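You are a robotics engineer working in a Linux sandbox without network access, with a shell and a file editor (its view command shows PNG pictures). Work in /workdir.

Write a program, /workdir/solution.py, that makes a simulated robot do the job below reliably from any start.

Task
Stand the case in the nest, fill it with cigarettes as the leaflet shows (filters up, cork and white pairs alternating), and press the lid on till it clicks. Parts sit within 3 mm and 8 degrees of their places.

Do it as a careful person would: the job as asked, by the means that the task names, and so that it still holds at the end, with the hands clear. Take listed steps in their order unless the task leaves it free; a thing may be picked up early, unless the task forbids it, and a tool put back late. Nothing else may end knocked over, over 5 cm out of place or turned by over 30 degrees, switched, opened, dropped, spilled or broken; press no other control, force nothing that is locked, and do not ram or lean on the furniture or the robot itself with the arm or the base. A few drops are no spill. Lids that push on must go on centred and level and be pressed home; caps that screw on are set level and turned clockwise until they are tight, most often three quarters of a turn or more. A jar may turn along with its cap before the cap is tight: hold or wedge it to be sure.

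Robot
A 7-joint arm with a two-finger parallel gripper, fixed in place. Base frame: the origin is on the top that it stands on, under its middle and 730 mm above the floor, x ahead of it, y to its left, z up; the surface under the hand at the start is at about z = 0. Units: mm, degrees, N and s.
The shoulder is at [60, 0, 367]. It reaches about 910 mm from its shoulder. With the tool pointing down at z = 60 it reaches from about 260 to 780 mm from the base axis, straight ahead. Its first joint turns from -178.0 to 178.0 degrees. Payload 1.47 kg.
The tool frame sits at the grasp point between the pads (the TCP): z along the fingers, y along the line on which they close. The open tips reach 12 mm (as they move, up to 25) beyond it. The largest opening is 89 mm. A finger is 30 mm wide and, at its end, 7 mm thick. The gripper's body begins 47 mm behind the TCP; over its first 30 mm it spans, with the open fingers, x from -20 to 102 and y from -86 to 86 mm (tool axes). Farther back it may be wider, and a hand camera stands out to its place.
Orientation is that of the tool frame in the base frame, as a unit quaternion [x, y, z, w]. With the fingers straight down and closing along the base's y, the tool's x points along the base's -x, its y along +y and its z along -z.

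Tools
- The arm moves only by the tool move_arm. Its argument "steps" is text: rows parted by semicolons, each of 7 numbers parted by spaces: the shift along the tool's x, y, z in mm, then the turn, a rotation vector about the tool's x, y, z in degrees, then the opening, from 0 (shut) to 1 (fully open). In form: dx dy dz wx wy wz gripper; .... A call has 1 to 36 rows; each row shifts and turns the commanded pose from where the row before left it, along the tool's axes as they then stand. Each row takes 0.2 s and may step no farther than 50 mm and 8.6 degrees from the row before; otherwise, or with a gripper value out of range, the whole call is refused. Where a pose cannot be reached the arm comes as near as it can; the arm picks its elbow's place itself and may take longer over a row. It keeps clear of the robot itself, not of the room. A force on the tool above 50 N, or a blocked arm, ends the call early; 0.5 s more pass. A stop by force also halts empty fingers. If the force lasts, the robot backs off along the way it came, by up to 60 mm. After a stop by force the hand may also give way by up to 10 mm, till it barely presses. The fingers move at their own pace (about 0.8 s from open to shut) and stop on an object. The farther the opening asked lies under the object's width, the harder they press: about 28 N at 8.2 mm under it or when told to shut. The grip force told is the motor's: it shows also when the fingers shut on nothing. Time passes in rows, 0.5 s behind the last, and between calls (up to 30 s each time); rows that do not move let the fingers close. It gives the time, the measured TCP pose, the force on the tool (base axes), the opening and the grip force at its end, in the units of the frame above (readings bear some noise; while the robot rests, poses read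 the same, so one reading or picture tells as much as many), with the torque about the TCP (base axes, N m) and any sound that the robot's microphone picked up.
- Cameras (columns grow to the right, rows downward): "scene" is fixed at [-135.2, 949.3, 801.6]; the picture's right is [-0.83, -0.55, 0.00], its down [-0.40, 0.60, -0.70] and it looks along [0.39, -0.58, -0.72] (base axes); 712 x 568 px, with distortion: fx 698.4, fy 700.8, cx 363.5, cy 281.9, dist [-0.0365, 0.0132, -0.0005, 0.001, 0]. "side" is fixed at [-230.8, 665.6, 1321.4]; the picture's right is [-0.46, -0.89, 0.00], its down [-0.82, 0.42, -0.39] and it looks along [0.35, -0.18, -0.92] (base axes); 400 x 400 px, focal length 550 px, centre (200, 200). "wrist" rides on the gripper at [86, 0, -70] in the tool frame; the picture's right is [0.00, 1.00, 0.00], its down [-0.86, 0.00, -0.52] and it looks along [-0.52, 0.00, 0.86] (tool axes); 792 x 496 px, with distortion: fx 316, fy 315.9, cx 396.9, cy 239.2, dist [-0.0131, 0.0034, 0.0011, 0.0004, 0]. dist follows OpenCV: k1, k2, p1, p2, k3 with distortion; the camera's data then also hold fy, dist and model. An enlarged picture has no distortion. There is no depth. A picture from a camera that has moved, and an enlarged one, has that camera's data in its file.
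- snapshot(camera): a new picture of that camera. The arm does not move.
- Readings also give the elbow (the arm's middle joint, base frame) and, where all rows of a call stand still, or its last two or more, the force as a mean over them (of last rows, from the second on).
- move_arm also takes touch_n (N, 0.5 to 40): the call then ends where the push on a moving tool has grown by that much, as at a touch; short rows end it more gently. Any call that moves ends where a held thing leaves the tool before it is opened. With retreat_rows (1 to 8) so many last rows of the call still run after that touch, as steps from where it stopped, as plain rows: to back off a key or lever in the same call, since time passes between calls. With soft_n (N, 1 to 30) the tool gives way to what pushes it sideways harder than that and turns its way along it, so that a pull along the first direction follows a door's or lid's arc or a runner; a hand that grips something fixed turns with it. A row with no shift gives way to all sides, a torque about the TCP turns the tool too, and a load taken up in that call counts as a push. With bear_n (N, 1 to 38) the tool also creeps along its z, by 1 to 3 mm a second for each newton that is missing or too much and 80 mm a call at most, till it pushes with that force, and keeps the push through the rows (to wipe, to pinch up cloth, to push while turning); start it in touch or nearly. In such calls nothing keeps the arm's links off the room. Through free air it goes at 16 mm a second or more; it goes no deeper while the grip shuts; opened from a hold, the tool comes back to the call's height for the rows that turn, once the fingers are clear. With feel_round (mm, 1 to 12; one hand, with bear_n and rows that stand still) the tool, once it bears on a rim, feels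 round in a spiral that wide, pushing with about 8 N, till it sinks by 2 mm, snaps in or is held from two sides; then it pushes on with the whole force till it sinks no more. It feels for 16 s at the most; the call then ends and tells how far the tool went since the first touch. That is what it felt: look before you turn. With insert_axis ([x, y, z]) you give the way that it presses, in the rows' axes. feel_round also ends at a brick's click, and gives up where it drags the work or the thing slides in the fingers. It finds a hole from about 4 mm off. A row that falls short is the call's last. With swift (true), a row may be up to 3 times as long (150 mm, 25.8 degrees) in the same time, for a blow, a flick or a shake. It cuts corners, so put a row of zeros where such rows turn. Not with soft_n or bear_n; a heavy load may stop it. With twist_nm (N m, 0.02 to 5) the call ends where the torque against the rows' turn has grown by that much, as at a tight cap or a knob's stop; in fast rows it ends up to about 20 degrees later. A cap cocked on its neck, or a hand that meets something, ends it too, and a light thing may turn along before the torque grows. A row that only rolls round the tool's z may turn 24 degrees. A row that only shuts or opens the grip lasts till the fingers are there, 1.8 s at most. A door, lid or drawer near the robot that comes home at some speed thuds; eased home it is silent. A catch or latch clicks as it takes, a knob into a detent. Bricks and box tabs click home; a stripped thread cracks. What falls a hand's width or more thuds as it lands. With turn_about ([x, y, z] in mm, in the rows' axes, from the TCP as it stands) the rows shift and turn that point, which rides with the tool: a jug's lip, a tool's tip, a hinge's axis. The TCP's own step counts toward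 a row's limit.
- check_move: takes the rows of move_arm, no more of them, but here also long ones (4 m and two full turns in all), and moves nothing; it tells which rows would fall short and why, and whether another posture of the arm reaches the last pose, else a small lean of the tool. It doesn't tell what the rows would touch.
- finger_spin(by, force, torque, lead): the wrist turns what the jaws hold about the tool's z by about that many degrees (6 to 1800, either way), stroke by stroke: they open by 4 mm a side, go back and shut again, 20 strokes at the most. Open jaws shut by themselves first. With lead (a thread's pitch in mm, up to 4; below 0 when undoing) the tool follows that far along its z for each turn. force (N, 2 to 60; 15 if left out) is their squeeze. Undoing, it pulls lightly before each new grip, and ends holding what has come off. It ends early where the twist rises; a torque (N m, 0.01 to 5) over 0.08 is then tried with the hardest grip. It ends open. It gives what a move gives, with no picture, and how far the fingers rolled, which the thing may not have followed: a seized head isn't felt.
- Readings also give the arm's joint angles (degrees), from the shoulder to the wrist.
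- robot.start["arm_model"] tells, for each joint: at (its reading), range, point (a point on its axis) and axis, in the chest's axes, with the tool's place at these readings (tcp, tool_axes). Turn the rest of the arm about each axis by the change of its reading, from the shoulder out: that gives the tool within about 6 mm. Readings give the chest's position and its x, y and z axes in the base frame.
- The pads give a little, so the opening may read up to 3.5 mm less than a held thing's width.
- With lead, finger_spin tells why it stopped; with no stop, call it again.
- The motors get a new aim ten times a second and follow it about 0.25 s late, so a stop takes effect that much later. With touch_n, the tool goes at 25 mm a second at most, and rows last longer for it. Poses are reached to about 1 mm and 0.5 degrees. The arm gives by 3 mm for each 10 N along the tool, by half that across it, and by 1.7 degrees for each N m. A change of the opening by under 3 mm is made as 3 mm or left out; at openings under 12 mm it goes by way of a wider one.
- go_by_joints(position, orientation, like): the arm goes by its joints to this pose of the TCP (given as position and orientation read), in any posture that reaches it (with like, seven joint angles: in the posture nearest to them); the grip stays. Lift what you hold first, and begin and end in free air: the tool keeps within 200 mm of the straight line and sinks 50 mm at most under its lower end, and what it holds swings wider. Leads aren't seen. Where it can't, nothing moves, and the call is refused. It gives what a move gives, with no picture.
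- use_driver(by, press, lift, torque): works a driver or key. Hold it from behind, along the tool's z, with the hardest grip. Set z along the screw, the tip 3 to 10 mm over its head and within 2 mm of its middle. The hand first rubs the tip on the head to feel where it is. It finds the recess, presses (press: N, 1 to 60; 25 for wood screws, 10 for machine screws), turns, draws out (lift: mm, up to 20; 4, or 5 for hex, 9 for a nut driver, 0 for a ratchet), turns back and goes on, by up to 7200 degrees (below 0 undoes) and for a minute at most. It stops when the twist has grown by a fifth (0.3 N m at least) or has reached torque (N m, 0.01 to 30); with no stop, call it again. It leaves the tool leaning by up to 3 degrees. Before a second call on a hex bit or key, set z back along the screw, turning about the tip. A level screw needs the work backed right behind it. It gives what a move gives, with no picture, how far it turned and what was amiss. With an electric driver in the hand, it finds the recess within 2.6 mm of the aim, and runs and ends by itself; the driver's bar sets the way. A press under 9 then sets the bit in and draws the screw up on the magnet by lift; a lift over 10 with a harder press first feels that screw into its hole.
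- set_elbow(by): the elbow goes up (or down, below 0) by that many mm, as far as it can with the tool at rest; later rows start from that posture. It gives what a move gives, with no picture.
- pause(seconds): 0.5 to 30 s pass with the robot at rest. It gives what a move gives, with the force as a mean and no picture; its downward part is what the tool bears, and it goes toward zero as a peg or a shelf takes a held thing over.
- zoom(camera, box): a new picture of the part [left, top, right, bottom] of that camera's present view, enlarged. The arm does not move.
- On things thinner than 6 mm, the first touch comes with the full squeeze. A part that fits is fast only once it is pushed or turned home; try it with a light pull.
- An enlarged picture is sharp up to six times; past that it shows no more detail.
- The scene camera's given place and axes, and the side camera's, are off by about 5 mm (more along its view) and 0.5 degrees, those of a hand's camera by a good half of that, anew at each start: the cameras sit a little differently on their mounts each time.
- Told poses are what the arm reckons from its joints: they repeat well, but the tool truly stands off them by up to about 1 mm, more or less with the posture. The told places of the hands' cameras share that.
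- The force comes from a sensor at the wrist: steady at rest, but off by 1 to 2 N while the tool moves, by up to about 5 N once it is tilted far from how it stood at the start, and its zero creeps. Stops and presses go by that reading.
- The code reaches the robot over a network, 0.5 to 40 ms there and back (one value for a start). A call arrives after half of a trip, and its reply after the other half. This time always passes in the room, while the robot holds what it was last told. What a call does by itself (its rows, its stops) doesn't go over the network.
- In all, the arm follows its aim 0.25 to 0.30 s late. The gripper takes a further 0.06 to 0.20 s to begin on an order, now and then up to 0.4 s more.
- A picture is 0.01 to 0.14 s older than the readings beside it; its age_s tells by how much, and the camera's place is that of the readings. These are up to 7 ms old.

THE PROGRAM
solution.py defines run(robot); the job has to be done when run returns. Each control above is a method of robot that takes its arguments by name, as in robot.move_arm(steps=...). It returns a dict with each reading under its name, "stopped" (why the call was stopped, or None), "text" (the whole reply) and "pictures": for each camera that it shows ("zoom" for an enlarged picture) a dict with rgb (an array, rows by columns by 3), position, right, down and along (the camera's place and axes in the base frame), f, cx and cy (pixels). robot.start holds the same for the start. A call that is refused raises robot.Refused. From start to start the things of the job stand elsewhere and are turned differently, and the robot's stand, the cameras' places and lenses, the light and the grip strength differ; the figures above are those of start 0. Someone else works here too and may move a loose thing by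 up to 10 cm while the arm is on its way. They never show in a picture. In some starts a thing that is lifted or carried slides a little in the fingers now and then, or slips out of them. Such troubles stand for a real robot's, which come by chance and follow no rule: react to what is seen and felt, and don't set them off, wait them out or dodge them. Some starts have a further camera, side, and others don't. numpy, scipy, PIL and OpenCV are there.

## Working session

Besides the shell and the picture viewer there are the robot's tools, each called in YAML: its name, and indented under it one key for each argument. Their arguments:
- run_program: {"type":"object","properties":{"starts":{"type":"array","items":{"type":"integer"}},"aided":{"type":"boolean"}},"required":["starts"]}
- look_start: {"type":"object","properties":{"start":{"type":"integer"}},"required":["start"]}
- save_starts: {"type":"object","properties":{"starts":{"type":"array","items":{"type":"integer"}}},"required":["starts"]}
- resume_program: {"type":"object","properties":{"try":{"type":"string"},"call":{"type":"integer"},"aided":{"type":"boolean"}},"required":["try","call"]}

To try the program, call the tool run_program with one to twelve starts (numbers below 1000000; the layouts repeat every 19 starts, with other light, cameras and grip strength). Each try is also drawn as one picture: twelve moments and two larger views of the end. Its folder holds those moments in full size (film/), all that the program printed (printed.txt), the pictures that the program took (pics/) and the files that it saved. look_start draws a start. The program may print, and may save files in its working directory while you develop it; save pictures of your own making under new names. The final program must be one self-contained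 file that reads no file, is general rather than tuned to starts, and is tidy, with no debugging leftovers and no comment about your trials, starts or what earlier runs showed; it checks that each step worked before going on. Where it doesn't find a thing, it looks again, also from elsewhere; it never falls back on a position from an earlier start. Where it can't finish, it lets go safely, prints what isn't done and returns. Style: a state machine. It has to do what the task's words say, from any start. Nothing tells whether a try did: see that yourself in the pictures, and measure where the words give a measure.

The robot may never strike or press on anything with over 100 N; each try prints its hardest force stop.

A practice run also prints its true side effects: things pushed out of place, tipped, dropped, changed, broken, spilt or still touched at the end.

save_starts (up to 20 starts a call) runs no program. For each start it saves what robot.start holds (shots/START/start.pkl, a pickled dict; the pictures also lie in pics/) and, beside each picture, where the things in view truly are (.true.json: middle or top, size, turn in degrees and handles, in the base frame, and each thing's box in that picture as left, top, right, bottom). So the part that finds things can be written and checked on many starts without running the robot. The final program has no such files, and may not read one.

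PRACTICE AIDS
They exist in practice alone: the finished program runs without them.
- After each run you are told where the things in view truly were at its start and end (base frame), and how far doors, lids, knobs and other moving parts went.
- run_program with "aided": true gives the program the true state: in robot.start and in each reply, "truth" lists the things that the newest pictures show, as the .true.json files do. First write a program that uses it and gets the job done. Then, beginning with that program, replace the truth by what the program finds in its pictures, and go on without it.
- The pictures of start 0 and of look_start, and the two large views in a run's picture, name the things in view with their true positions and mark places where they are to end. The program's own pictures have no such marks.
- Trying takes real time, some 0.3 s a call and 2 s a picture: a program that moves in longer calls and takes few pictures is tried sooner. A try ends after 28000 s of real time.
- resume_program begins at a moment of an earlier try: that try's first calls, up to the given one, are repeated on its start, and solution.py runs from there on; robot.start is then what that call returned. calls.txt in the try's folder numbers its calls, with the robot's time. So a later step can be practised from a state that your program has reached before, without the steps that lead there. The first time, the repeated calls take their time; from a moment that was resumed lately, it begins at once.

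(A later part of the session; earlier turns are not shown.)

run_program:
  starts: [40528,41556,44659,45173,45687,46220,46734,47248,49323,40014,41042,48276]
  aided: true

```text
start 40528: the program ran to its end; ended at 537 s after 338 calls; force stops 0; side effects: none; picture: runs/033_start40528/film.png
truly, at the start (base frame, mm): packing nest middle [235.0, 339.0, 18.0], turned 83.0 degrees; cigarette case middle [269.0, 160.0, 47.0], turned -79.0 degrees; cork-tipped cigarette middle [218.0, 614.0, 61.0], turned 93.0 degrees; cork-tipped cigarette middle [220.0, 559.0, 61.0], turned 93.0 degrees; cork-tipped cigarette middle [223.0, 504.0, 61.0], turned 93.0 degrees; cork-tipped cigarette middle [298.0, 618.0, 61.0], turned 93.0 degrees; cork-tipped cigarette middle [300.0, 563.0, 61.0], turned 93.0 degrees; cork-tipped cigarette middle [303.0, 508.0, 61.0], turned 93.0 degrees; white-tipped cigarette middle [355.0, 131.0, 61.0], turned 75.0 degrees; white-tipped cigarette middle [342.0, 83.0, 61.0], turned 75.0 degrees; white-tipped cigarette middle [330.0, 35.0, 61.0], turned 75.0 degrees; white-tipped cigarette middle [317.0, -14.0, 61.0], turned 75.0 degrees; case lid middle [390.0, 0.0, 24.0], turned -49.0 degrees; case leaflet middle [563.0, 319.0, 133.0], turned -89.0 degrees; white tip stand middle [297.0, 69.0, 23.0], turned -105.0 degrees; filter flannel middle [375.0, -153.0, 20.0], its own corners [[363.0, -158.0, 1.0], [298.0, -240.0, 10.0], [328.0, -241.0, 41.0], [498.0, -91.0, 1.0]], 26% lying open
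truly, at the end (base frame, mm): packing nest middle [235.0, 339.0, 18.0], turned 83.0 degrees; cigarette case middle [236.0, 339.0, 50.0], turned -97.0 degrees; cork-tipped cigarette middle [233.0, 365.0, 68.0], turned 83.0 degrees; cork-tipped cigarette middle [229.0, 340.0, 68.0], turned 83.0 degrees; cork-tipped cigarette middle [227.0, 315.0, 68.0], turned 83.0 degrees; cork-tipped cigarette middle [246.0, 364.0, 68.0], turned 98.0 degrees; cork-tipped cigarette middle [242.0, 339.0, 68.0], turned 98.0 degrees; cork-tipped cigarette middle [239.0, 314.0, 68.0], turned 84.0 degrees; white-tipped cigarette middle [244.0, 351.0, 68.0], turned 98.0 degrees; white-tipped cigarette middle [231.0, 353.0, 68.0], turned 113.0 degrees; white-tipped cigarette middle [241.0, 325.0, 68.0], turned 128.0 degrees; white-tipped cigarette middle [228.0, 328.0, 68.0], turned 128.0 degrees; case lid middle [236.0, 339.0, 98.0], turned -97.0 degrees; cork tip stand middle [261.0, 561.0, 23.0], turned -87.0 degrees; case leaflet middle [563.0, 319.0, 133.0], turned -89.0 degrees; white tip stand middle [297.0, 69.0, 23.0], turned -105.0 degrees
deliver: the thing slipped out of the fingers
Done: the case is filled and shut.
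calls 339 cpu 97 mem 252

start 41556: the program ran to its end; ended at 534 s after 352 calls; force stops 0; side effects: none; picture: runs/033_start41556/film.png
truly, at the start (base frame, mm): packing nest middle [225.0, 371.0, 18.0], turned 95.0 degrees; cigarette case middle [308.0, 724.0, 47.0], turned 3.0 degrees; cork-tipped cigarette middle [325.0, 120.0, 61.0], turned -90.0 degrees; cork-tipped cigarette middle [325.0, 175.0, 61.0], turned -90.0 degrees; cork-tipped cigarette middle [325.0, 230.0, 61.0], turned -90.0 degrees; cork-tipped cigarette middle [245.0, 120.0, 61.0], turned -90.0 degrees; cork-tipped cigarette middle [245.0, 175.0, 61.0], turned -90.0 degrees; cork-tipped cigarette middle [245.0, 230.0, 61.0], turned -90.0 degrees; white-tipped cigarette middle [249.0, 576.0, 61.0], turned -88.0 degrees; white-tipped cigarette middle [247.0, 626.0, 61.0], turned -88.0 degrees; white-tipped cigarette middle [245.0, 676.0, 61.0], turned -88.0 degrees; white-tipped cigarette middle [243.0, 726.0, 61.0], turned -88.0 degrees; case lid middle [382.0, 612.0, 25.0], turned 79.0 degrees; cork tip stand middle [285.0, 175.0, 23.0], turned 90.0 degrees; muslin middle [287.0, -40.0, 22.0], its own corners [[280.0, -76.0, 1.0], [187.0, -72.0, 20.0], [351.0, -40.0, 42.0], [421.0, -56.0, 5.0]], 20% lying open
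truly, at the end (base frame, mm): packing nest middle [225.0, 371.0, 18.0], turned 95.0 degrees; cigarette case middle [225.0, 370.0, 50.0], turned -85.0 degrees; cork-tipped cigarette middle [218.0, 369.0, 68.0], turned -55.0 degrees; cork-tipped cigarette middle [221.0, 345.0, 68.0], turned -55.0 degrees; cork-tipped cigarette middle [233.0, 346.0, 68.0], turned -71.0 degrees; cork-tipped cigarette middle [216.0, 394.0, 68.0], turned -54.0 degrees; cork-tipped cigarette middle [228.0, 395.0, 68.0], turned -69.0 degrees; cork-tipped cigarette middle [230.0, 371.0, 68.0], turned -70.0 degrees; white-tipped cigarette middle [217.0, 382.0, 68.0], turned -99.0 degrees; white-tipped cigarette middle [230.0, 383.0, 68.0], turned -100.0 degrees; white-tipped cigarette middle [219.0, 357.0, 68.0], turned -100.0 degrees; white-tipped cigarette middle [231.0, 358.0, 68.0], turned -114.0 degrees; case lid middle [225.0, 370.0, 98.0], turned -85.0 degrees; case leaflet middle [4.0, 440.0, 133.0], turned 95.0 degrees; cork tip stand middle [285.0, 175.0, 23.0], turned 90.0 degrees; white tip stand middle [286.0, 653.0, 23.0], turned 92.0 degrees
Done: the case is filled and shut.
calls 353 cpu 97 mem 264

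start 44659: the program ran to its end; ended at 484 s after 307 calls; force stops 0; side effects: none; picture: runs/033_start44659/film.png
truly, at the start (base frame, mm): packing nest middle [517.0, 99.0, 18.0], turned 31.0 degrees; cigarette case middle [241.0, -16.0, 43.0], turned 106.0 degrees; cork-tipped cigarette middle [675.0, 357.0, 61.0], turned 45.0 degrees; cork-tipped cigarette middle [636.0, 318.0, 61.0], turned 45.0 degrees; cork-tipped cigarette middle [597.0, 279.0, 61.0], turned 45.0 degrees; cork-tipped cigarette middle [732.0, 301.0, 61.0], turned 45.0 degrees; cork-tipped cigarette middle [693.0, 262.0, 61.0], turned 45.0 degrees; cork-tipped cigarette middle [654.0, 223.0, 61.0], turned 45.0 degrees; white-tipped cigarette middle [422.0, -28.0, 61.0], turned 47.0 degrees; white-tipped cigarette middle [388.0, -65.0, 61.0], turned 47.0 degrees; white-tipped cigarette middle [354.0, -101.0, 61.0], turned 47.0 degrees; white-tipped cigarette middle [321.0, -138.0, 61.0], turned 47.0 degrees; case lid middle [365.0, 46.0, 29.0], turned 50.0 degrees; cork tip stand middle [665.0, 290.0, 23.0], turned -135.0 degrees; white tip stand middle [342.0, -56.0, 23.0], turned -133.0 degrees
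truly, at the end (base frame, mm): packing nest middle [517.0, 99.0, 18.0], turned 31.0 degrees; cigarette case middle [518.0, 99.0, 50.0], turned 31.0 degrees; cork-tipped cigarette middle [493.0, 91.0, 68.0], turned 30.0 degrees; cork-tipped cigarette middle [515.0, 104.0, 68.0], turned 31.0 degrees; cork-tipped cigarette middle [536.0, 117.0, 68.0], turned 31.0 degrees; cork-tipped cigarette middle [499.0, 81.0, 68.0], turned 31.0 degrees; cork-tipped cigarette middle [521.0, 93.0, 68.0], turned 49.0 degrees; cork-tipped cigarette middle [543.0, 106.0, 68.0], turned 54.0 degrees; white-tipped cigarette middle [532.0, 100.0, 68.0], turned 93.0 degrees; white-tipped cigarette middle [525.0, 111.0, 68.0], turned 76.0 degrees; case lid middle [518.0, 99.0, 98.0], turned 31.0 degrees; case leaflet middle [710.0, -40.0, 133.0], turned -138.0 degrees; white tip stand middle [342.0, -56.0, 23.0], turned -133.0 degrees; cork tip stand middle [665.0, 289.0, 23.0], turned -134.0 degrees
Done: the case is filled and shut.
calls 308 cpu 89 mem 256

start 45173: the program ran to its end; ended at 473 s after 307 calls; force stops 0; side effects: none; picture: runs/033_start45173/film.png
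truly, at the start (base frame, mm): packing nest middle [521.0, 146.0, 18.0], turned 45.0 degrees; cigarette case middle [432.0, -18.0, 36.0], turned 47.0 degrees; cork-tipped cigarette middle [658.0, 394.0, 61.0], turned 38.0 degrees; cork-tipped cigarette middle [614.0, 360.0, 61.0], turned 38.0 degrees; cork-tipped cigarette middle [571.0, 327.0, 61.0], turned 38.0 degrees; cork-tipped cigarette middle [707.0, 331.0, 61.0], turned 38.0 degrees; cork-tipped cigarette middle [663.0, 297.0, 61.0], turned 38.0 degrees; cork-tipped cigarette middle [620.0, 263.0, 61.0], turned 38.0 degrees; white-tipped cigarette middle [406.0, 45.0, 61.0], turned 41.0 degrees; white-tipped cigarette middle [369.0, 12.0, 61.0], turned 41.0 degrees; white-tipped cigarette middle [331.0, -21.0, 61.0], turned 41.0 degrees; white-tipped cigarette middle [294.0, -54.0, 61.0], turned 41.0 degrees; case lid middle [314.0, 141.0, 26.0], turned 130.0 degrees; white tip stand middle [324.0, 25.0, 23.0], turned -139.0 degrees; cork tip stand middle [639.0, 329.0, 23.0], turned -142.0 degrees
truly, at the end (base frame, mm): packing nest middle [521.0, 146.0, 18.0], turned 45.0 degrees; cigarette case middle [522.0, 146.0, 50.0], turned 45.0 degrees; cork-tipped cigarette middle [500.0, 132.0, 68.0], turned 4.0 degrees; cork-tipped cigarette middle [518.0, 150.0, 68.0], turned 14.0 degrees; cork-tipped cigarette middle [535.0, 168.0, 68.0], turned 14.0 degrees; cork-tipped cigarette middle [509.0, 123.0, 68.0], turned 30.0 degrees; cork-tipped cigarette middle [527.0, 141.0, 68.0], turned 29.0 degrees; cork-tipped cigarette middle [545.0, 159.0, 68.0], turned 30.0 degrees; white-tipped cigarette middle [517.0, 132.0, 68.0], turned 45.0 degrees; white-tipped cigarette middle [509.0, 141.0, 68.0],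 turned 61.0 degrees; white-tipped cigarette middle [535.0, 150.0, 68.0], turned 59.0 degrees; white-tipped cigarette middle [527.0, 158.0, 68.0], turned 74.0 degrees; case lid middle [522.0, 146.0, 99.0], turned 45.0 degrees; case leaflet middle [671.0, -9.0, 133.0], turned -135.0 degrees; cork tip stand middle [639.0, 328.0, 23.0], turned -142.0 degrees; white tip stand middle [324.0, 25.0, 23.0], turned -139.0 degrees
Done: the case is filled and shut.
calls 308 cpu 86 mem 251

start 45687: the program ran to its end; ended at 485 s after 309 calls; force stops 0; side effects: none; picture: runs/033_start45687/film.png
truly, at the start (base frame, mm): packing nest middle [508.0, 178.0, 18.0], turned -48.0 degrees; cigarette case middle [326.0, 78.0, 47.0], turned -148.0 degrees; cork-tipped cigarette middle [665.0, 420.0, 61.0], turned 47.0 degrees; cork-tipped cigarette middle [628.0, 379.0, 61.0], turned 47.0 degrees; cork-tipped cigarette middle [591.0, 339.0, 61.0], turned 47.0 degrees; cork-tipped cigarette middle [724.0, 365.0, 61.0], turned 47.0 degrees; cork-tipped cigarette middle [687.0, 325.0, 61.0], turned 47.0 degrees; cork-tipped cigarette middle [650.0, 285.0, 61.0], turned 47.0 degrees; white-tipped cigarette middle [404.0, 46.0, 61.0], turned 48.0 degrees; white-tipped cigarette middle [371.0, 9.0, 61.0], turned 48.0 degrees; white-tipped cigarette middle [337.0, -28.0, 61.0], turned 48.0 degrees; white-tipped cigarette middle [304.0, -65.0, 61.0], turned 48.0 degrees; case lid middle [398.0, -70.0, 24.0], turned 13.0 degrees; white tip stand middle [324.0, 17.0, 23.0], turned -132.0 degrees; case leaflet middle [731.0, 37.0, 133.0], turned -136.0 degrees; cork tip stand middle [658.0, 352.0, 23.0], turned -133.0 degrees
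truly, at the end (base frame, mm): packing nest middle [508.0, 178.0, 18.0], turned -48.0 degrees; cigarette case middle [508.0, 177.0, 50.0], turned 132.0 degrees; cork-tipped cigarette middle [487.0, 192.0, 68.0], turned 42.0 degrees; cork-tipped cigarette middle [503.0, 174.0, 68.0], turned 42.0 degrees; cork-tipped cigarette middle [519.0, 154.0, 68.0], turned 26.0 degrees; cork-tipped cigarette middle [496.0, 200.0, 68.0], turned 42.0 degrees; cork-tipped cigarette middle [512.0, 181.0, 68.0], turned 41.0 degrees; cork-tipped cigarette middle [529.0, 162.0, 68.0], turned 42.0 degrees; white-tipped cigarette middle [505.0, 190.0, 68.0], turned 72.0 degrees; white-tipped cigarette middle [495.0, 182.0, 68.0], turned 72.0 degrees; white-tipped cigarette middle [521.0, 173.0, 68.0], turned 87.0 degrees; white-tipped cigarette middle [511.0, 163.0, 68.0], turned 86.0 degrees; case lid middle [508.0, 177.0, 98.0], turned -49.0 degrees; case leaflet middle [731.0, 37.0, 133.0], turned -136.0 degrees; white tip stand middle [324.0, 17.0, 23.0], turned -132.0 degrees; cork tip stand middle [658.0, 352.0, 23.0], turned -133.0 degrees
Done: the case is filled and shut.
calls 310 cpu 87 mem 260

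start 46220: the program ran to its end; ended at 502 s after 309 calls; force stops 0; side effects: none; picture: runs/033_start46220/film.png
truly, at the start (base frame, mm): packing nest middle [468.0, -265.0, 18.0], turned 59.0 degrees; cigarette case middle [168.0, -358.0, 18.0], turned -35.0 degrees; cork-tipped cigarette middle [780.0, -175.0, 61.0], turned 0.0 degrees; cork-tipped cigarette middle [725.0, -175.0, 61.0], turned 0.0 degrees; cork-tipped cigarette middle [670.0, -175.0, 61.0], turned 0.0 degrees; cork-tipped cigarette middle [780.0, -255.0, 61.0], turned 0.0 degrees; cork-tipped cigarette middle [725.0, -255.0, 61.0], turned 0.0 degrees; cork-tipped cigarette middle [670.0, -255.0, 61.0], turned 0.0 degrees; white-tipped cigarette middle [320.0, -255.0, 61.0], turned -2.0 degrees; white-tipped cigarette middle [270.0, -253.0, 61.0], turned -2.0 degrees; white-tipped cigarette middle [220.0, -252.0, 61.0], turned -2.0 degrees; white-tipped cigarette middle [170.0, -250.0, 61.0], turned -2.0 degrees; case lid middle [310.0, -316.0, 24.0], turned 165.0 degrees; white tip stand middle [246.0, -213.0, 23.0], turned 178.0 degrees; case leaflet middle [512.0, -499.0, 133.0], turned 177.0 degrees; cork tip stand middle [725.0, -215.0, 23.0], turned 180.0 degrees
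truly, at the end (base frame, mm): packing nest middle [468.0, -265.0, 18.0], turned 59.0 degrees; cigarette case middle [468.0, -264.0, 50.0], turned -121.0 degrees; cork-tipped cigarette middle [451.0, -283.0, 68.0], turned -15.0 degrees; cork-tipped cigarette middle [462.0, -261.0, 68.0], turned -16.0 degrees; cork-tipped cigarette middle [475.0, -239.0, 68.0], turned -15.0 degrees; cork-tipped cigarette middle [461.0, -289.0, 68.0], turned -16.0 degrees; cork-tipped cigarette middle [474.0, -268.0, 68.0], turned -16.0 degrees; cork-tipped cigarette middle [486.0, -246.0, 68.0], turned -1.0 degrees; white-tipped cigarette middle [467.0, -278.0, 68.0], turned 15.0 degrees; white-tipped cigarette middle [456.0, -272.0, 68.0], turned 14.0 degrees; white-tipped cigarette middle [480.0, -257.0, 68.0], turned 29.0 degrees; white-tipped cigarette middle [469.0, -251.0, 68.0], turned 30.0 degrees; case lid middle [468.0, -264.0, 98.0], turned 59.0 degrees; case leaflet middle [512.0, -499.0, 133.0], turned 177.0 degrees; white tip stand middle [246.0, -212.0, 23.0], turned 178.0 degrees; cork tip stand middle [725.0, -215.0, 23.0], turned 180.0 degrees
Done: the case is filled and shut.
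calls 310 cpu 90 mem 257

start 46734: the program ran to its end; ended at 1244 s after 639 calls; force stops 0; side effects: none; picture: runs/033_start46734/film.png
truly, at the start (base frame, mm): packing nest middle [227.0, 472.0, 18.0], turned 25.0 degrees; cigarette case middle [378.0, 184.0, 43.0], turned -12.0 degrees; cork-tipped cigarette middle [225.0, 730.0, 61.0], turned 90.0 degrees; cork-tipped cigarette middle [225.0, 675.0, 61.0], turned 90.0 degrees; cork-tipped cigarette middle [225.0, 620.0, 61.0], turned 90.0 degrees; cork-tipped cigarette middle [305.0, 730.0, 61.0], turned 90.0 degrees; cork-tipped cigarette middle [305.0, 675.0, 61.0], turned 90.0 degrees; cork-tipped cigarette middle [305.0, 620.0, 61.0], turned 90.0 degrees; white-tipped cigarette middle [301.0, 263.0, 61.0], turned 98.0 degrees; white-tipped cigarette middle [308.0, 214.0, 61.0], turned 98.0 degrees; white-tipped cigarette middle [316.0, 164.0, 61.0], turned 98.0 degrees; white-tipped cigarette middle [323.0, 115.0, 61.0], turned 98.0 degrees; case lid middle [378.0, 281.0, 23.0], turned -156.0 degrees; filter flannel middle [375.0, -53.0, 20.0], its own corners [[363.0, -58.0, 1.0], [298.0, -140.0, 10.0], [328.0, -141.0, 41.0], [498.0, 9.0, 1.0]], 26% lying open; white tip stand middle [272.0, 183.0, 23.0], turned -82.0 degrees; case leaflet middle [532.0, 523.0, 133.0], turned -91.0 degrees
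truly, at the end (base frame, mm): packing nest middle [227.0, 472.0, 18.0], turned 25.0 degrees; cigarette case middle [227.0, 472.0, 50.0], turned -155.0 degrees; cork-tipped cigarette middle [362.0, 314.0, 4.0], turned 63.0 degrees; cork-tipped cigarette middle [224.0, 477.0, 68.0], turned -170.0 degrees; cork-tipped cigarette middle [201.0, 467.0, 68.0], turned -30.0 degrees; cork-tipped cigarette middle [253.0, 476.0, 68.0], turned -119.0 degrees; cork-tipped cigarette middle [230.0, 465.0, 68.0], turned -49.0 degrees; cork-tipped cigarette middle [206.0, 456.0, 68.0], turned -10.0 degrees; white-tipped cigarette middle [241.0, 471.0, 68.0], turned -50.0 degrees; white-tipped cigarette middle [236.0, 484.0, 68.0], turned -117.0 degrees; white-tipped cigarette middle [218.0, 460.0, 68.0], turned -76.0 degrees; white-tipped cigarette middle [213.0, 472.0, 68.0], turned -20.0 degrees; case lid middle [49.0, 400.0, 24.0], turned -90.0 degrees; white tip stand middle [272.0, 183.0, 23.0], turned -82.0 degrees
deliver: the lid does not go in
deliver: the case is not where it was seen
fetch: the fingers missed the lid
fetch: the fingers missed the lid
fetch: the fingers missed the lid
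fetch: the fingers missed the lid
deliver: the lid does not go in
deliver: the lid does not go in
deliver: the lid does not go in
Not done: the lid has not clicked home
calls 640 cpu 163 mem 249

start 47248: the program ran to its end; ended at 712 s after 434 calls; force stops 0; side effects: none; picture: runs/033_start47248/film.png
truly, at the start (base frame, mm): packing nest middle [315.0, 407.0, 18.0], turned 54.0 degrees; cigarette case middle [372.0, 188.0, 43.0], turned 161.0 degrees; cork-tipped cigarette middle [225.0, 730.0, 61.0], turned 90.0 degrees; cork-tipped cigarette middle [225.0, 675.0, 61.0], turned 90.0 degrees; cork-tipped cigarette middle [225.0, 620.0, 61.0], turned 90.0 degrees; cork-tipped cigarette middle [305.0, 730.0, 61.0], turned 90.0 degrees; cork-tipped cigarette middle [305.0, 675.0, 61.0], turned 90.0 degrees; cork-tipped cigarette middle [305.0, 620.0, 61.0], turned 90.0 degrees; white-tipped cigarette middle [305.0, 275.0, 61.0], turned 90.0 degrees; white-tipped cigarette middle [305.0, 225.0, 61.0], turned 90.0 degrees; white-tipped cigarette middle [305.0, 175.0, 61.0], turned 90.0 degrees; white-tipped cigarette middle [305.0, 125.0, 61.0], turned 90.0 degrees; case lid middle [240.0, 252.0, 29.0], turned 149.0 degrees; case leaflet middle [559.0, 463.0, 133.0], turned -92.0 degrees; white tip stand middle [265.0, 200.0, 23.0], turned -90.0 degrees; filter flannel middle [375.0, -53.0, 20.0], its own corners [[363.0, -58.0, 1.0], [298.0, -140.0, 10.0], [328.0, -141.0, 41.0], [498.0, 9.0, 1.0]], 26% lying open
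truly, at the end (base frame, mm): packing nest middle [315.0, 407.0, 18.0], turned 54.0 degrees; cigarette case middle [316.0, 408.0, 50.0], turned -126.0 degrees; cork-tipped cigarette middle [305.0, 384.0, 68.0], turned 99.0 degrees; cork-tipped cigarette middle [322.0, 404.0, 68.0], turned 128.0 degrees; cork-tipped cigarette middle [336.0, 425.0, 68.0], turned 129.0 degrees; cork-tipped cigarette middle [295.0, 391.0, 68.0], turned 69.0 degrees; cork-tipped cigarette middle [310.0, 412.0, 68.0], turned 69.0 degrees; cork-tipped cigarette middle [325.0, 433.0, 68.0], turned 70.0 degrees; white-tipped cigarette middle [302.0, 401.0, 68.0], turned 115.0 degrees; white-tipped cigarette middle [314.0, 394.0, 68.0], turned 158.0 degrees; white-tipped cigarette middle [318.0, 422.0, 68.0], turned 127.0 degrees; white-tipped cigarette middle [329.0, 415.0, 68.0], turned -111.0 degrees; case lid middle [316.0, 408.0, 98.0], turned -126.0 degrees; case leaflet middle [559.0, 463.0, 133.0], turned -92.0 degrees; white tip stand middle [265.0, 200.0, 23.0], turned -90.0 degrees; cork tip stand middle [264.0, 675.0, 23.0], turned -90.0 degrees
fetch: the thing slipped out of the fingers
deliver: the thing slipped out of the fingers
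deliver: the thing slipped out of the fingers
deliver: the lid cannot be made out in the fingers
Done: the case is filled and shut.
calls 435 cpu 113 mem 251

start 49323: the simulator could not run this start; take another

start 40014: the program ran to its end; ended at 550 s after 334 calls; force stops 0; side effects: none; picture: runs/033_start40014/film.png
truly, at the start (base frame, mm): packing nest middle [264.0, 480.0, 18.0], turned -153.0 degrees; cigarette case middle [237.0, 216.0, 47.0], turned -38.0 degrees; cork-tipped cigarette middle [225.0, 730.0, 61.0], turned 90.0 degrees; cork-tipped cigarette middle [225.0, 675.0, 61.0], turned 90.0 degrees; cork-tipped cigarette middle [225.0, 620.0, 61.0], turned 90.0 degrees; cork-tipped cigarette middle [305.0, 730.0, 61.0], turned 90.0 degrees; cork-tipped cigarette middle [305.0, 675.0, 61.0], turned 90.0 degrees; cork-tipped cigarette middle [305.0, 620.0, 61.0], turned 90.0 degrees; white-tipped cigarette middle [305.0, 275.0, 61.0], turned 90.0 degrees; white-tipped cigarette middle [305.0, 225.0, 61.0], turned 90.0 degrees; white-tipped cigarette middle [305.0, 175.0, 61.0], turned 90.0 degrees; white-tipped cigarette middle [305.0, 125.0, 61.0], turned 90.0 degrees; case lid middle [380.0, 94.0, 18.0], turned -85.0 degrees; white tip stand middle [265.0, 200.0, 23.0], turned -90.0 degrees; filter flannel middle [375.0, -53.0, 20.0], its own corners [[363.0, -58.0, 1.0], [298.0, -140.0, 10.0], [328.0, -141.0, 41.0], [498.0, 9.0, 1.0]], 26% lying open; case leaflet middle [534.0, 347.0, 133.0], turned -88.0 degrees
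truly, at the end (base frame, mm): packing nest middle [264.0, 480.0, 18.0], turned -153.0 degrees; cigarette case middle [264.0, 480.0, 50.0], turned 26.0 degrees; cork-tipped cigarette middle [290.0, 485.0, 68.0], turned 85.0 degrees; cork-tipped cigarette middle [268.0, 474.0, 68.0], turned 88.0 degrees; cork-tipped cigarette middle [244.0, 462.0, 68.0], turned 86.0 degrees; cork-tipped cigarette middle [284.0, 497.0, 68.0], turned 86.0 degrees; cork-tipped cigarette middle [262.0, 486.0, 68.0], turned 86.0 degrees; cork-tipped cigarette middle [238.0, 474.0, 68.0], turned 87.0 degrees; white-tipped cigarette middle [273.0, 491.0, 68.0], turned 116.0 degrees; white-tipped cigarette middle [279.0, 480.0, 68.0], turned 116.0 degrees; white-tipped cigarette middle [251.0, 480.0, 68.0], turned 132.0 degrees; white-tipped cigarette middle [256.0, 468.0, 68.0], turned 117.0 degrees; case lid middle [264.0, 480.0, 98.0], turned -154.0 degrees; case leaflet middle [534.0, 347.0, 133.0], turned -88.0 degrees; cork tip stand middle [266.0, 675.0, 23.0], turned -90.0 degrees; white tip stand middle [265.0, 200.0, 23.0], turned -90.0 degrees
Done: the case is filled and shut.
calls 335 cpu 94 mem 262

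start 41042: the program ran to its end; ended at 482 s after 307 calls; force stops 0; side effects: none; picture: runs/033_start41042/film.png
truly, at the start (base frame, mm): packing nest middle [456.0, 121.0, 18.0], turned -79.0 degrees; cigarette case middle [279.0, -61.0, 47.0], turned -157.0 degrees; cork-tipped cigarette middle [675.0, 357.0, 61.0], turned 45.0 degrees; cork-tipped cigarette middle [636.0, 318.0, 61.0], turned 45.0 degrees; cork-tipped cigarette middle [597.0, 279.0, 61.0], turned 45.0 degrees; cork-tipped cigarette middle [732.0, 301.0, 61.0], turned 45.0 degrees; cork-tipped cigarette middle [693.0, 262.0, 61.0], turned 45.0 degrees; cork-tipped cigarette middle [654.0, 223.0, 61.0], turned 45.0 degrees; white-tipped cigarette middle [410.0, -21.0, 61.0], turned 45.0 degrees; white-tipped cigarette middle [375.0, -57.0, 61.0], turned 45.0 degrees; white-tipped cigarette middle [339.0, -92.0, 61.0], turned 45.0 degrees; white-tipped cigarette middle [304.0, -127.0, 61.0], turned 45.0 degrees; case lid middle [396.0, -136.0, 24.0], turned 19.0 degrees; cork tip stand middle [665.0, 290.0, 23.0], turned -135.0 degrees; white tip stand middle [329.0, -46.0, 23.0], turned -135.0 degrees
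truly, at the end (base frame, mm): packing nest middle [456.0, 121.0, 18.0], turned -79.0 degrees; cigarette case middle [456.0, 121.0, 50.0], turned 101.0 degrees; cork-tipped cigarette middle [445.0, 143.0, 68.0], turned 42.0 degrees; cork-tipped cigarette middle [449.0, 119.0, 68.0], turned 26.0 degrees; cork-tipped cigarette middle [455.0, 94.0, 68.0], turned 28.0 degrees; cork-tipped cigarette middle [457.0, 146.0, 68.0], turned 42.0 degrees; cork-tipped cigarette middle [462.0, 121.0, 68.0], turned 41.0 degrees; cork-tipped cigarette middle [467.0, 97.0, 68.0], turned 42.0 degrees; white-tipped cigarette middle [459.0, 134.0, 68.0], turned 56.0 degrees; white-tipped cigarette middle [447.0, 131.0, 68.0], turned 72.0 degrees; white-tipped cigarette middle [464.0, 109.0, 68.0], turned 71.0 degrees; white-tipped cigarette middle [452.0, 107.0, 68.0], turned 87.0 degrees; case lid middle [456.0, 121.0, 98.0], turned -79.0 degrees; white tip stand middle [329.0, -46.0, 23.0], turned -135.0 degrees; case leaflet middle [705.0, -70.0, 133.0], turned -132.0 degrees; cork tip stand middle [665.0, 290.0, 23.0], turned -135.0 degrees
Done: the case is filled and shut.
calls 308 cpu 84 mem 251

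start 48276: the program ran to its end; ended at 479 s after 306 calls; force stops 0; side effects: none; picture: runs/033_start48276/film.png
truly, at the start (base frame, mm): packing nest middle [516.0, 153.0, 18.0], turned -6.0 degrees; cigarette case middle [335.0, -203.0, 42.0], turned 109.0 degrees; cork-tipped cigarette middle [675.0, 357.0, 61.0], turned 45.0 degrees; cork-tipped cigarette middle [636.0, 318.0, 61.0], turned 45.0 degrees; cork-tipped cigarette middle [597.0, 279.0, 61.0], turned 45.0 degrees; cork-tipped cigarette middle [732.0, 301.0, 61.0], turned 45.0 degrees; cork-tipped cigarette middle [693.0, 262.0, 61.0], turned 45.0 degrees; cork-tipped cigarette middle [654.0, 223.0, 61.0], turned 45.0 degrees; white-tipped cigarette middle [410.0, -21.0, 61.0], turned 45.0 degrees; white-tipped cigarette middle [375.0, -56.0, 61.0], turned 45.0 degrees; white-tipped cigarette middle [339.0, -92.0, 61.0], turned 45.0 degrees; white-tipped cigarette middle [304.0, -127.0, 61.0], turned 45.0 degrees; case lid middle [478.0, -60.0, 24.0], turned -13.0 degrees; cork tip stand middle [665.0, 290.0, 23.0], turned -135.0 degrees; white tip stand middle [329.0, -46.0, 23.0], turned -135.0 degrees; case leaflet middle [744.0, -32.0, 133.0], turned -133.0 degrees
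truly, at the end (base frame, mm): packing nest middle [516.0, 153.0, 18.0], turned -6.0 degrees; cigarette case middle [517.0, 153.0, 50.0], turned 173.0 degrees; cork-tipped cigarette middle [492.0, 161.0, 68.0], turned 39.0 degrees; white-tipped cigarette middle [506.0, 160.0, 68.0], turned 68.0 degrees; white-tipped cigarette middle [504.0, 148.0, 68.0], turned 84.0 degrees; white-tipped cigarette middle [530.0, 158.0, 68.0], turned 83.0 degrees; white-tipped cigarette middle [528.0, 144.0, 68.0], turned 97.0 degrees; case lid middle [517.0, 153.0, 98.0], turned 174.0 degrees; case leaflet middle [744.0, -32.0, 133.0], turned -133.0 degrees; cork tip stand middle [665.0, 290.0, 23.0], turned -135.0 degrees; white tip stand middle [329.0, -46.0, 23.0], turned -135.0 degrees
Done: the case is filled and shut.
calls 307 cpu 86 mem 251
```

```bash
cd /workdir/dev; python chk.py 033; awk -F'[][]' '$2>=240 && $2<=400' ../runs/033_start46734/log.txt | cut -c1-210; ls ../runs/ | grep 033
```

```text
033_start40014 cwcwccwcwc lid 98.0 0 {}
033_start40528 cwcwccwcwc lid 98.0 0 {}
033_start41042 cwcwccwcwc lid 98.0 0 {}
033_start41556 cwcwccwcwc lid 98.0 0 {}
033_start44659 cwcwccwcwc lid 98.0 0 {}
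033_start45173 cwcwccwcwc lid 99.0 0 {}
033_start45687 cwcwccwcwc lid 98.0 0 {}
033_start46220 cwcwccwcwc lid 98.0 0 {}
033_start46734 c!wcwccwcwc lid 24.0 0 {}
033_start47248 cwcwccwcwc lid 98.0 0 {}
033_start48276 cwcwccwcwc lid 98.0 0 {}
[240] incell white cigarette [236.5 483.2  68.7] tilt 0.1 moved [-0.  -0.3  0.5] 0.1deg q0.99 m0.70 err [-0.5  0.2  0.7] tilt 0
[240] choose white cigarette 24 w8/24 skew 0 lean 0/0 head 38/85 to [219.  461.3  59.2] 0.1s
[242] racked white cigarette [307.7 213.7  61.1] tilt 0.1 moved [-0.5 -1.2  0. ] 0.0deg q0.98 m0.40 err [-0.3 -0.3  0.1] tilt 0
[245] grip True 8.0
[249]   target case [227.9 472.9  50.4] tilt 0.0 moved [0.1 0.5 0.4] 0.2deg q0.74 m0.78 err [-0.1  0.9  0.4] tilt 0
[250]   scene case q0.83
[250]   held(2) white cigarette [218.8 461.3 181.8] tilt 0.6 moved [-0.2  0.4  0.3] 0.4deg q0.97 m0.68 err [-0.2  0.3 -0.2] tilt 0
[253]   target case [228.  472.6  50.7] tilt 0.0 moved [ 0.2 -0.2  0.7] 0.1deg q0.86 m0.79 err [0.  0.6 0.7] tilt 0
[254]   scene case q0.90
[254]   held(2) white cigarette [219.  461.8 145.4] tilt 0.1 moved [0.1 0.1 0.6] 0.3deg q0.95 m0.63 err [0.  0.8 0.4] tilt 0
[256] lowered white cigarette [219.3 460.9  43.8] [-0.1  0.3  0.5]
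[259] incell white cigarette [219.1 461.4  68.7] tilt 0.2 moved [-0.2 -0.2 -0. ] 0.2deg q0.99 m0.96 err [0.1 0.4 0.7] tilt 0
[259] choose white cigarette 24 w8/24 skew 0 lean 0/0 head 53/70 to [214.  473.   59.7] 0.1s
[261] racked white cigarette [300.9 263.4  61.1] tilt 0.1 moved [-0.4 -1.1  0. ] 0.0deg q0.98 m0.63 err [-0.1  0.4  0.1] tilt 0
[264] grip True 7.5
[268]   target case [227.8 472.8  50.2] tilt 0.0 moved [-0.2  0.1  0.2] 0.0deg q0.76 m0.76 err [-0.2  0.8  0.2] tilt 0
[269]   scene case q0.84
[269]   held(2) white cigarette [214.6 473.2 182.2] tilt 0.7 moved [-0.2  0.  -0.3] 0.5deg q0.98 m0.49 err [-0.4  0.2  0.2] tilt 0
[272]   target case [227.9 472.5  50.1] tilt 0.0 moved [ 0.1 -0.2  0.1] 0.0deg q0.90 m0.76 err [-0.1  0.5  0.1] tilt 0
[273]   scene case q0.93
[273]   held(2) white cigarette [214.3 473.1 144. ] tilt 0.1 moved [0.2 0.4 0.1] 0.2deg q0.94 m0.56 err [ 0.3  0.1 -0. ] tilt 1
[275] lowered white cigarette [213.9 472.1  40.5] [-0.3  0.3  0.6]
[278] incell white cigarette [213.9 472.2  68.9] tilt 0.1 moved [ 0.1 -0.6  0.8] 0.1deg q0.97 m0.77 err [-0.1  1.2  0.9] tilt 0
[282]   target case [228.  472.6  51.2] tilt 0.0 moved [0.1 0.  1.2] 0.1deg q0.87 m0.43 err [-0.   0.6  1.2] tilt 0
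[282] inspect 10 0.5s
[286] identify lid [378.4 281.5  24.5] tilt 89.5 moved [-0.2 -0.1 -0.4] 0.4deg q0.97 m0.98 err [0.4 0.5 1.5] tilt 90
[286] choose lid 2 w72/88 skew 0 lean 53/38 head -55/115 to [228.  472.6  75.2] 2.8s
[288] confirm lid [377.6 282.2  24.4] tilt 89.7 moved [-0.8  0.7 -0.1] 0.3deg q0.95 m1.02 err [-0.4  1.2  1.4] tilt 90
[291] grip True 68.8
[295]   target case [227.7 473.4  50.2] tilt 0.0 moved [-0.3  0.8  0.2] 0.1deg q0.66 m0.58 err [-0.3  1.4  0.2] tilt 0
[296]   scene case q0.89
[296]   held(2) lid [229.2 472.4 177.3] tilt 0.1 moved [ 0.1  0.4 -1.6] 0.4deg q0.85 m0.92 err [-0.8  1.4  0.3] tilt 0
[299]   target case [227.5 473.5  50.5] tilt 0.0 moved [-0.2  0.2  0.5] 0.2deg q0.85 m0.69 err [-0.5  1.5  0.5] tilt 0
[300]   scene case q0.88
[300]   held(2) lid [227.7 473.3 152. ] tilt 0.2 moved [-0.1  0.   0.1] 0.4deg q0.88 m0.92 err [-0.3  2.3  0. ] tilt 0
[302]   REPLY move_arm stopped in row 17: touch [218.0, 494.1, 139.9] | None [-0.2, 0.3, 1.1] 70.5
[304] felt 9.530810712344959
[307]   target case [226.3 473.6  50.3] tilt 0.0 moved [-1.1  0.   0.3] 0.2deg q0.82 m0.66 err [-0.7  1.6  0.3] tilt 0
[308]   scene case q0.86
[308]   held(2) lid [228.  472.5 153.4] tilt 3.8 moved [ 0.7 -1.   1.1] 3.7deg q0.81 m0.95 err [-0.   2.5  0.4] tilt 4
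[310]   REPLY move_arm stopped in row 16: touch [218.7, 491.3, 140.8] | None [0.0, 0.1, 0.4] 70.5
[312] felt 9.004301862458902
[315]   target case [226.2 473.5  50.1] tilt 0.0 moved [-0.1 -0.1  0.1] 0.3deg q0.84 m0.68 err [0.2 1.5 0.1] tilt 0
[316]   scene case q0.93
[316]   held(2) lid [226.5 473.4 154. ] tilt 2.7 moved [ 0.3 -0.7  1.3] 3.0deg q0.78 m0.96 err [-0.5  1.4  1. ] tilt 2
[318]   REPLY move_arm stopped in row 17: touch [217.5, 493.4, 140.2] | None [0.0, 0.2, 1.2] 70.5
[320] felt 9.421199552349037
[323]   target case [227.4 474.5  50.4] tilt 0.0 moved [1.2 1.  0.4] 0.2deg q0.77 m0.61 err [-0.6  1.5  0.4] tilt 0
[324]   scene case q0.93
[324]   held(2) lid [226.7 472.6 152.5] tilt 3.2 moved [ 0.2 -0.6  1.1] 3.0deg q0.86 m0.92 err [-0.3  1.6  0.5] tilt 3
[326]   REPLY move_arm stopped in row 17: touch [221.2, 489.5, 141.7] | None [-0.6, 0.4, 1.8] 70.5
[328] felt 12.410048532851505
[331]   target case [227.8 473.1  50.3] tilt 0.0 moved [ 0.4 -1.4  0.3] 0.2deg q0.75 m0.68 err [-0.2  1.1  0.3] tilt 0
[332]   scene case q0.93
[332]   held(2) lid [226.8 474.  152.4] tilt 2.8 moved [ 0.5 -0.9  0.8] 2.6deg q0.88 m0.94 err [-1.2  2.   0.4] tilt 3
[334]   REPLY move_arm stopped in row 16: touch [218.4, 494.0, 141.0] | None [-0.3, 0.7, 0.4] 70.5
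[336] felt 9.999716921971498
[337] PRINT deliver: the lid does not go in
[342] identify case [227.4 473.1  51.1] tilt 0.3 moved [-0.4 -0.   0.8] 0.3deg q0.78 m0.40 err [-0.6  1.1  1.1] tilt 0
[345]   target case [227.8 473.   50.1] tilt 0.0 moved [ 0.2 -0.   0.1] 0.1deg q0.64 m0.49 err [-0.2  1.   0.1] tilt 0
[346]   scene case q0.85
[346]   held(2) lid [228.  471.7 180.3] tilt 5.0 moved [ 0.5 -1.5  1.1] 4.9deg q0.78 m0.96 err [-0.   1.7  1.3] tilt 5
[349]   target case [227.7 473.   50.1] tilt 0.0 moved [-0.1  0.1  0.1] 0.1deg q0.79 m0.53 err [-0.3  1.   0.1] tilt 0
[350]   scene case q0.94
[350]   held(2) lid [227.9 472.3 151.4] tilt 0.5 moved [-0.4 -0.4 -0.3] 1.1deg q0.90 m0.96 err [-1.1  1.3  0.4] tilt 1
[352]   REPLY move_arm stopped in row 16: touch [219.9, 489.8, 141.3] | None [-0.7, 0.2, 1.3] 70.5
[354] felt 10.237110469590903
[357]   target case [226.3 473.3  50. ] tilt 0.0 moved [-1.4  0.2  0. ] 0.3deg q0.75 m0.55 err [0.3 1.3 0. ] tilt 0
[358]   scene case q0.90
[358]   held(2) lid [228.5 473.6 152.7] tilt 1.6 moved [ 0.4 -0.3  0.3] 1.7deg q0.84 m0.95 err [-0.5  1.6  0.7] tilt 1
[360]   REPLY move_arm stopped in row 17: touch [219.9, 487.9, 141.4] | None [0.0, 0.2, 0.9] 70.5
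[362] felt 10.286851033076573
[365]   target case [226.6 473.   50.2] tilt 0.0 moved [ 0.3 -0.3  0.2] 0.4deg q0.80 m0.57 err [-0.4  1.   0.2] tilt 0
[366]   scene case q0.94
[366]   held(2) lid [227.1 472.8 152.2] tilt 2.0 moved [ 0.3 -0.6  0.7] 2.2deg q0.87 m0.97 err [0.1 1.8 1.2] tilt 2
[368]   REPLY move_arm stopped in row 16: touch [218.6, 490.3, 141.6] | None [0.0, 0.3, 0.9] 70.5
[370] felt 9.089793935593121
[373]   target case [226.6 472.   50.1] tilt 0.0 moved [ 0.  -1.   0.1] 0.0deg q0.38 m-0.36 err [  0.6  -1.  -42.9] tilt 7
[374]   scene case q0.40
[374] PRINT deliver: the case is not where it was seen
[379] identify case [234.2 446.3  47.4] tilt 173.0 moved [  7.6 -26.7  -2.6] 173.1deg q0.21 m0.69 err [ -11.8  -41.7 -142.6] tilt 22
[380]   REPLY move_arm  [254.4, 476.1, 282.4] | thud [-0.2, 0.1, 0.0] 70.5
[383] identify nest [226.5 472.9  17.9] tilt 0.0 moved [-0.2 -0.1 -0.1] 0.0deg q0.85 m0.80 err [-0.5  0.9 -0.1] tilt 0
[388] suggest case [282. 357.  39.] 2.8s err [0.4 1.2 3. ] tilt 90
[392] identify case [281.4 356.4  37.4] tilt 89.9 moved [-0.9 -0.8 -1.6] 1.2deg q0.89 m0.92 err [-0.6  0.4  1.4] tilt 90
[395]   held(1) lid [ 49.1 399.5  66.3] tilt 3.5 moved [-0.6 -1.2  1. ] 3.6deg q0.93 m0.96 err [0.1 1.5 1.3] tilt 3
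[397]   REPLY move_arm stopped in row 14: touch [50.2, 416.2, 57.2] | None [-0.1, 0.6, 1.2] 70.5
[398] lowered lid [ 50.  400.    1.2] [-0.1  0.6  0.9]
[400] choose case 2 w35/51 skew 0 lean 52/38 head 138/25 to [226.5 472.9  13.9] 0.4s
033_start40014
033_start40528
033_start41042
033_start41556
033_start44659
033_start45173
033_start45687
033_start46220
033_start46734
033_start47248
033_start48276
```

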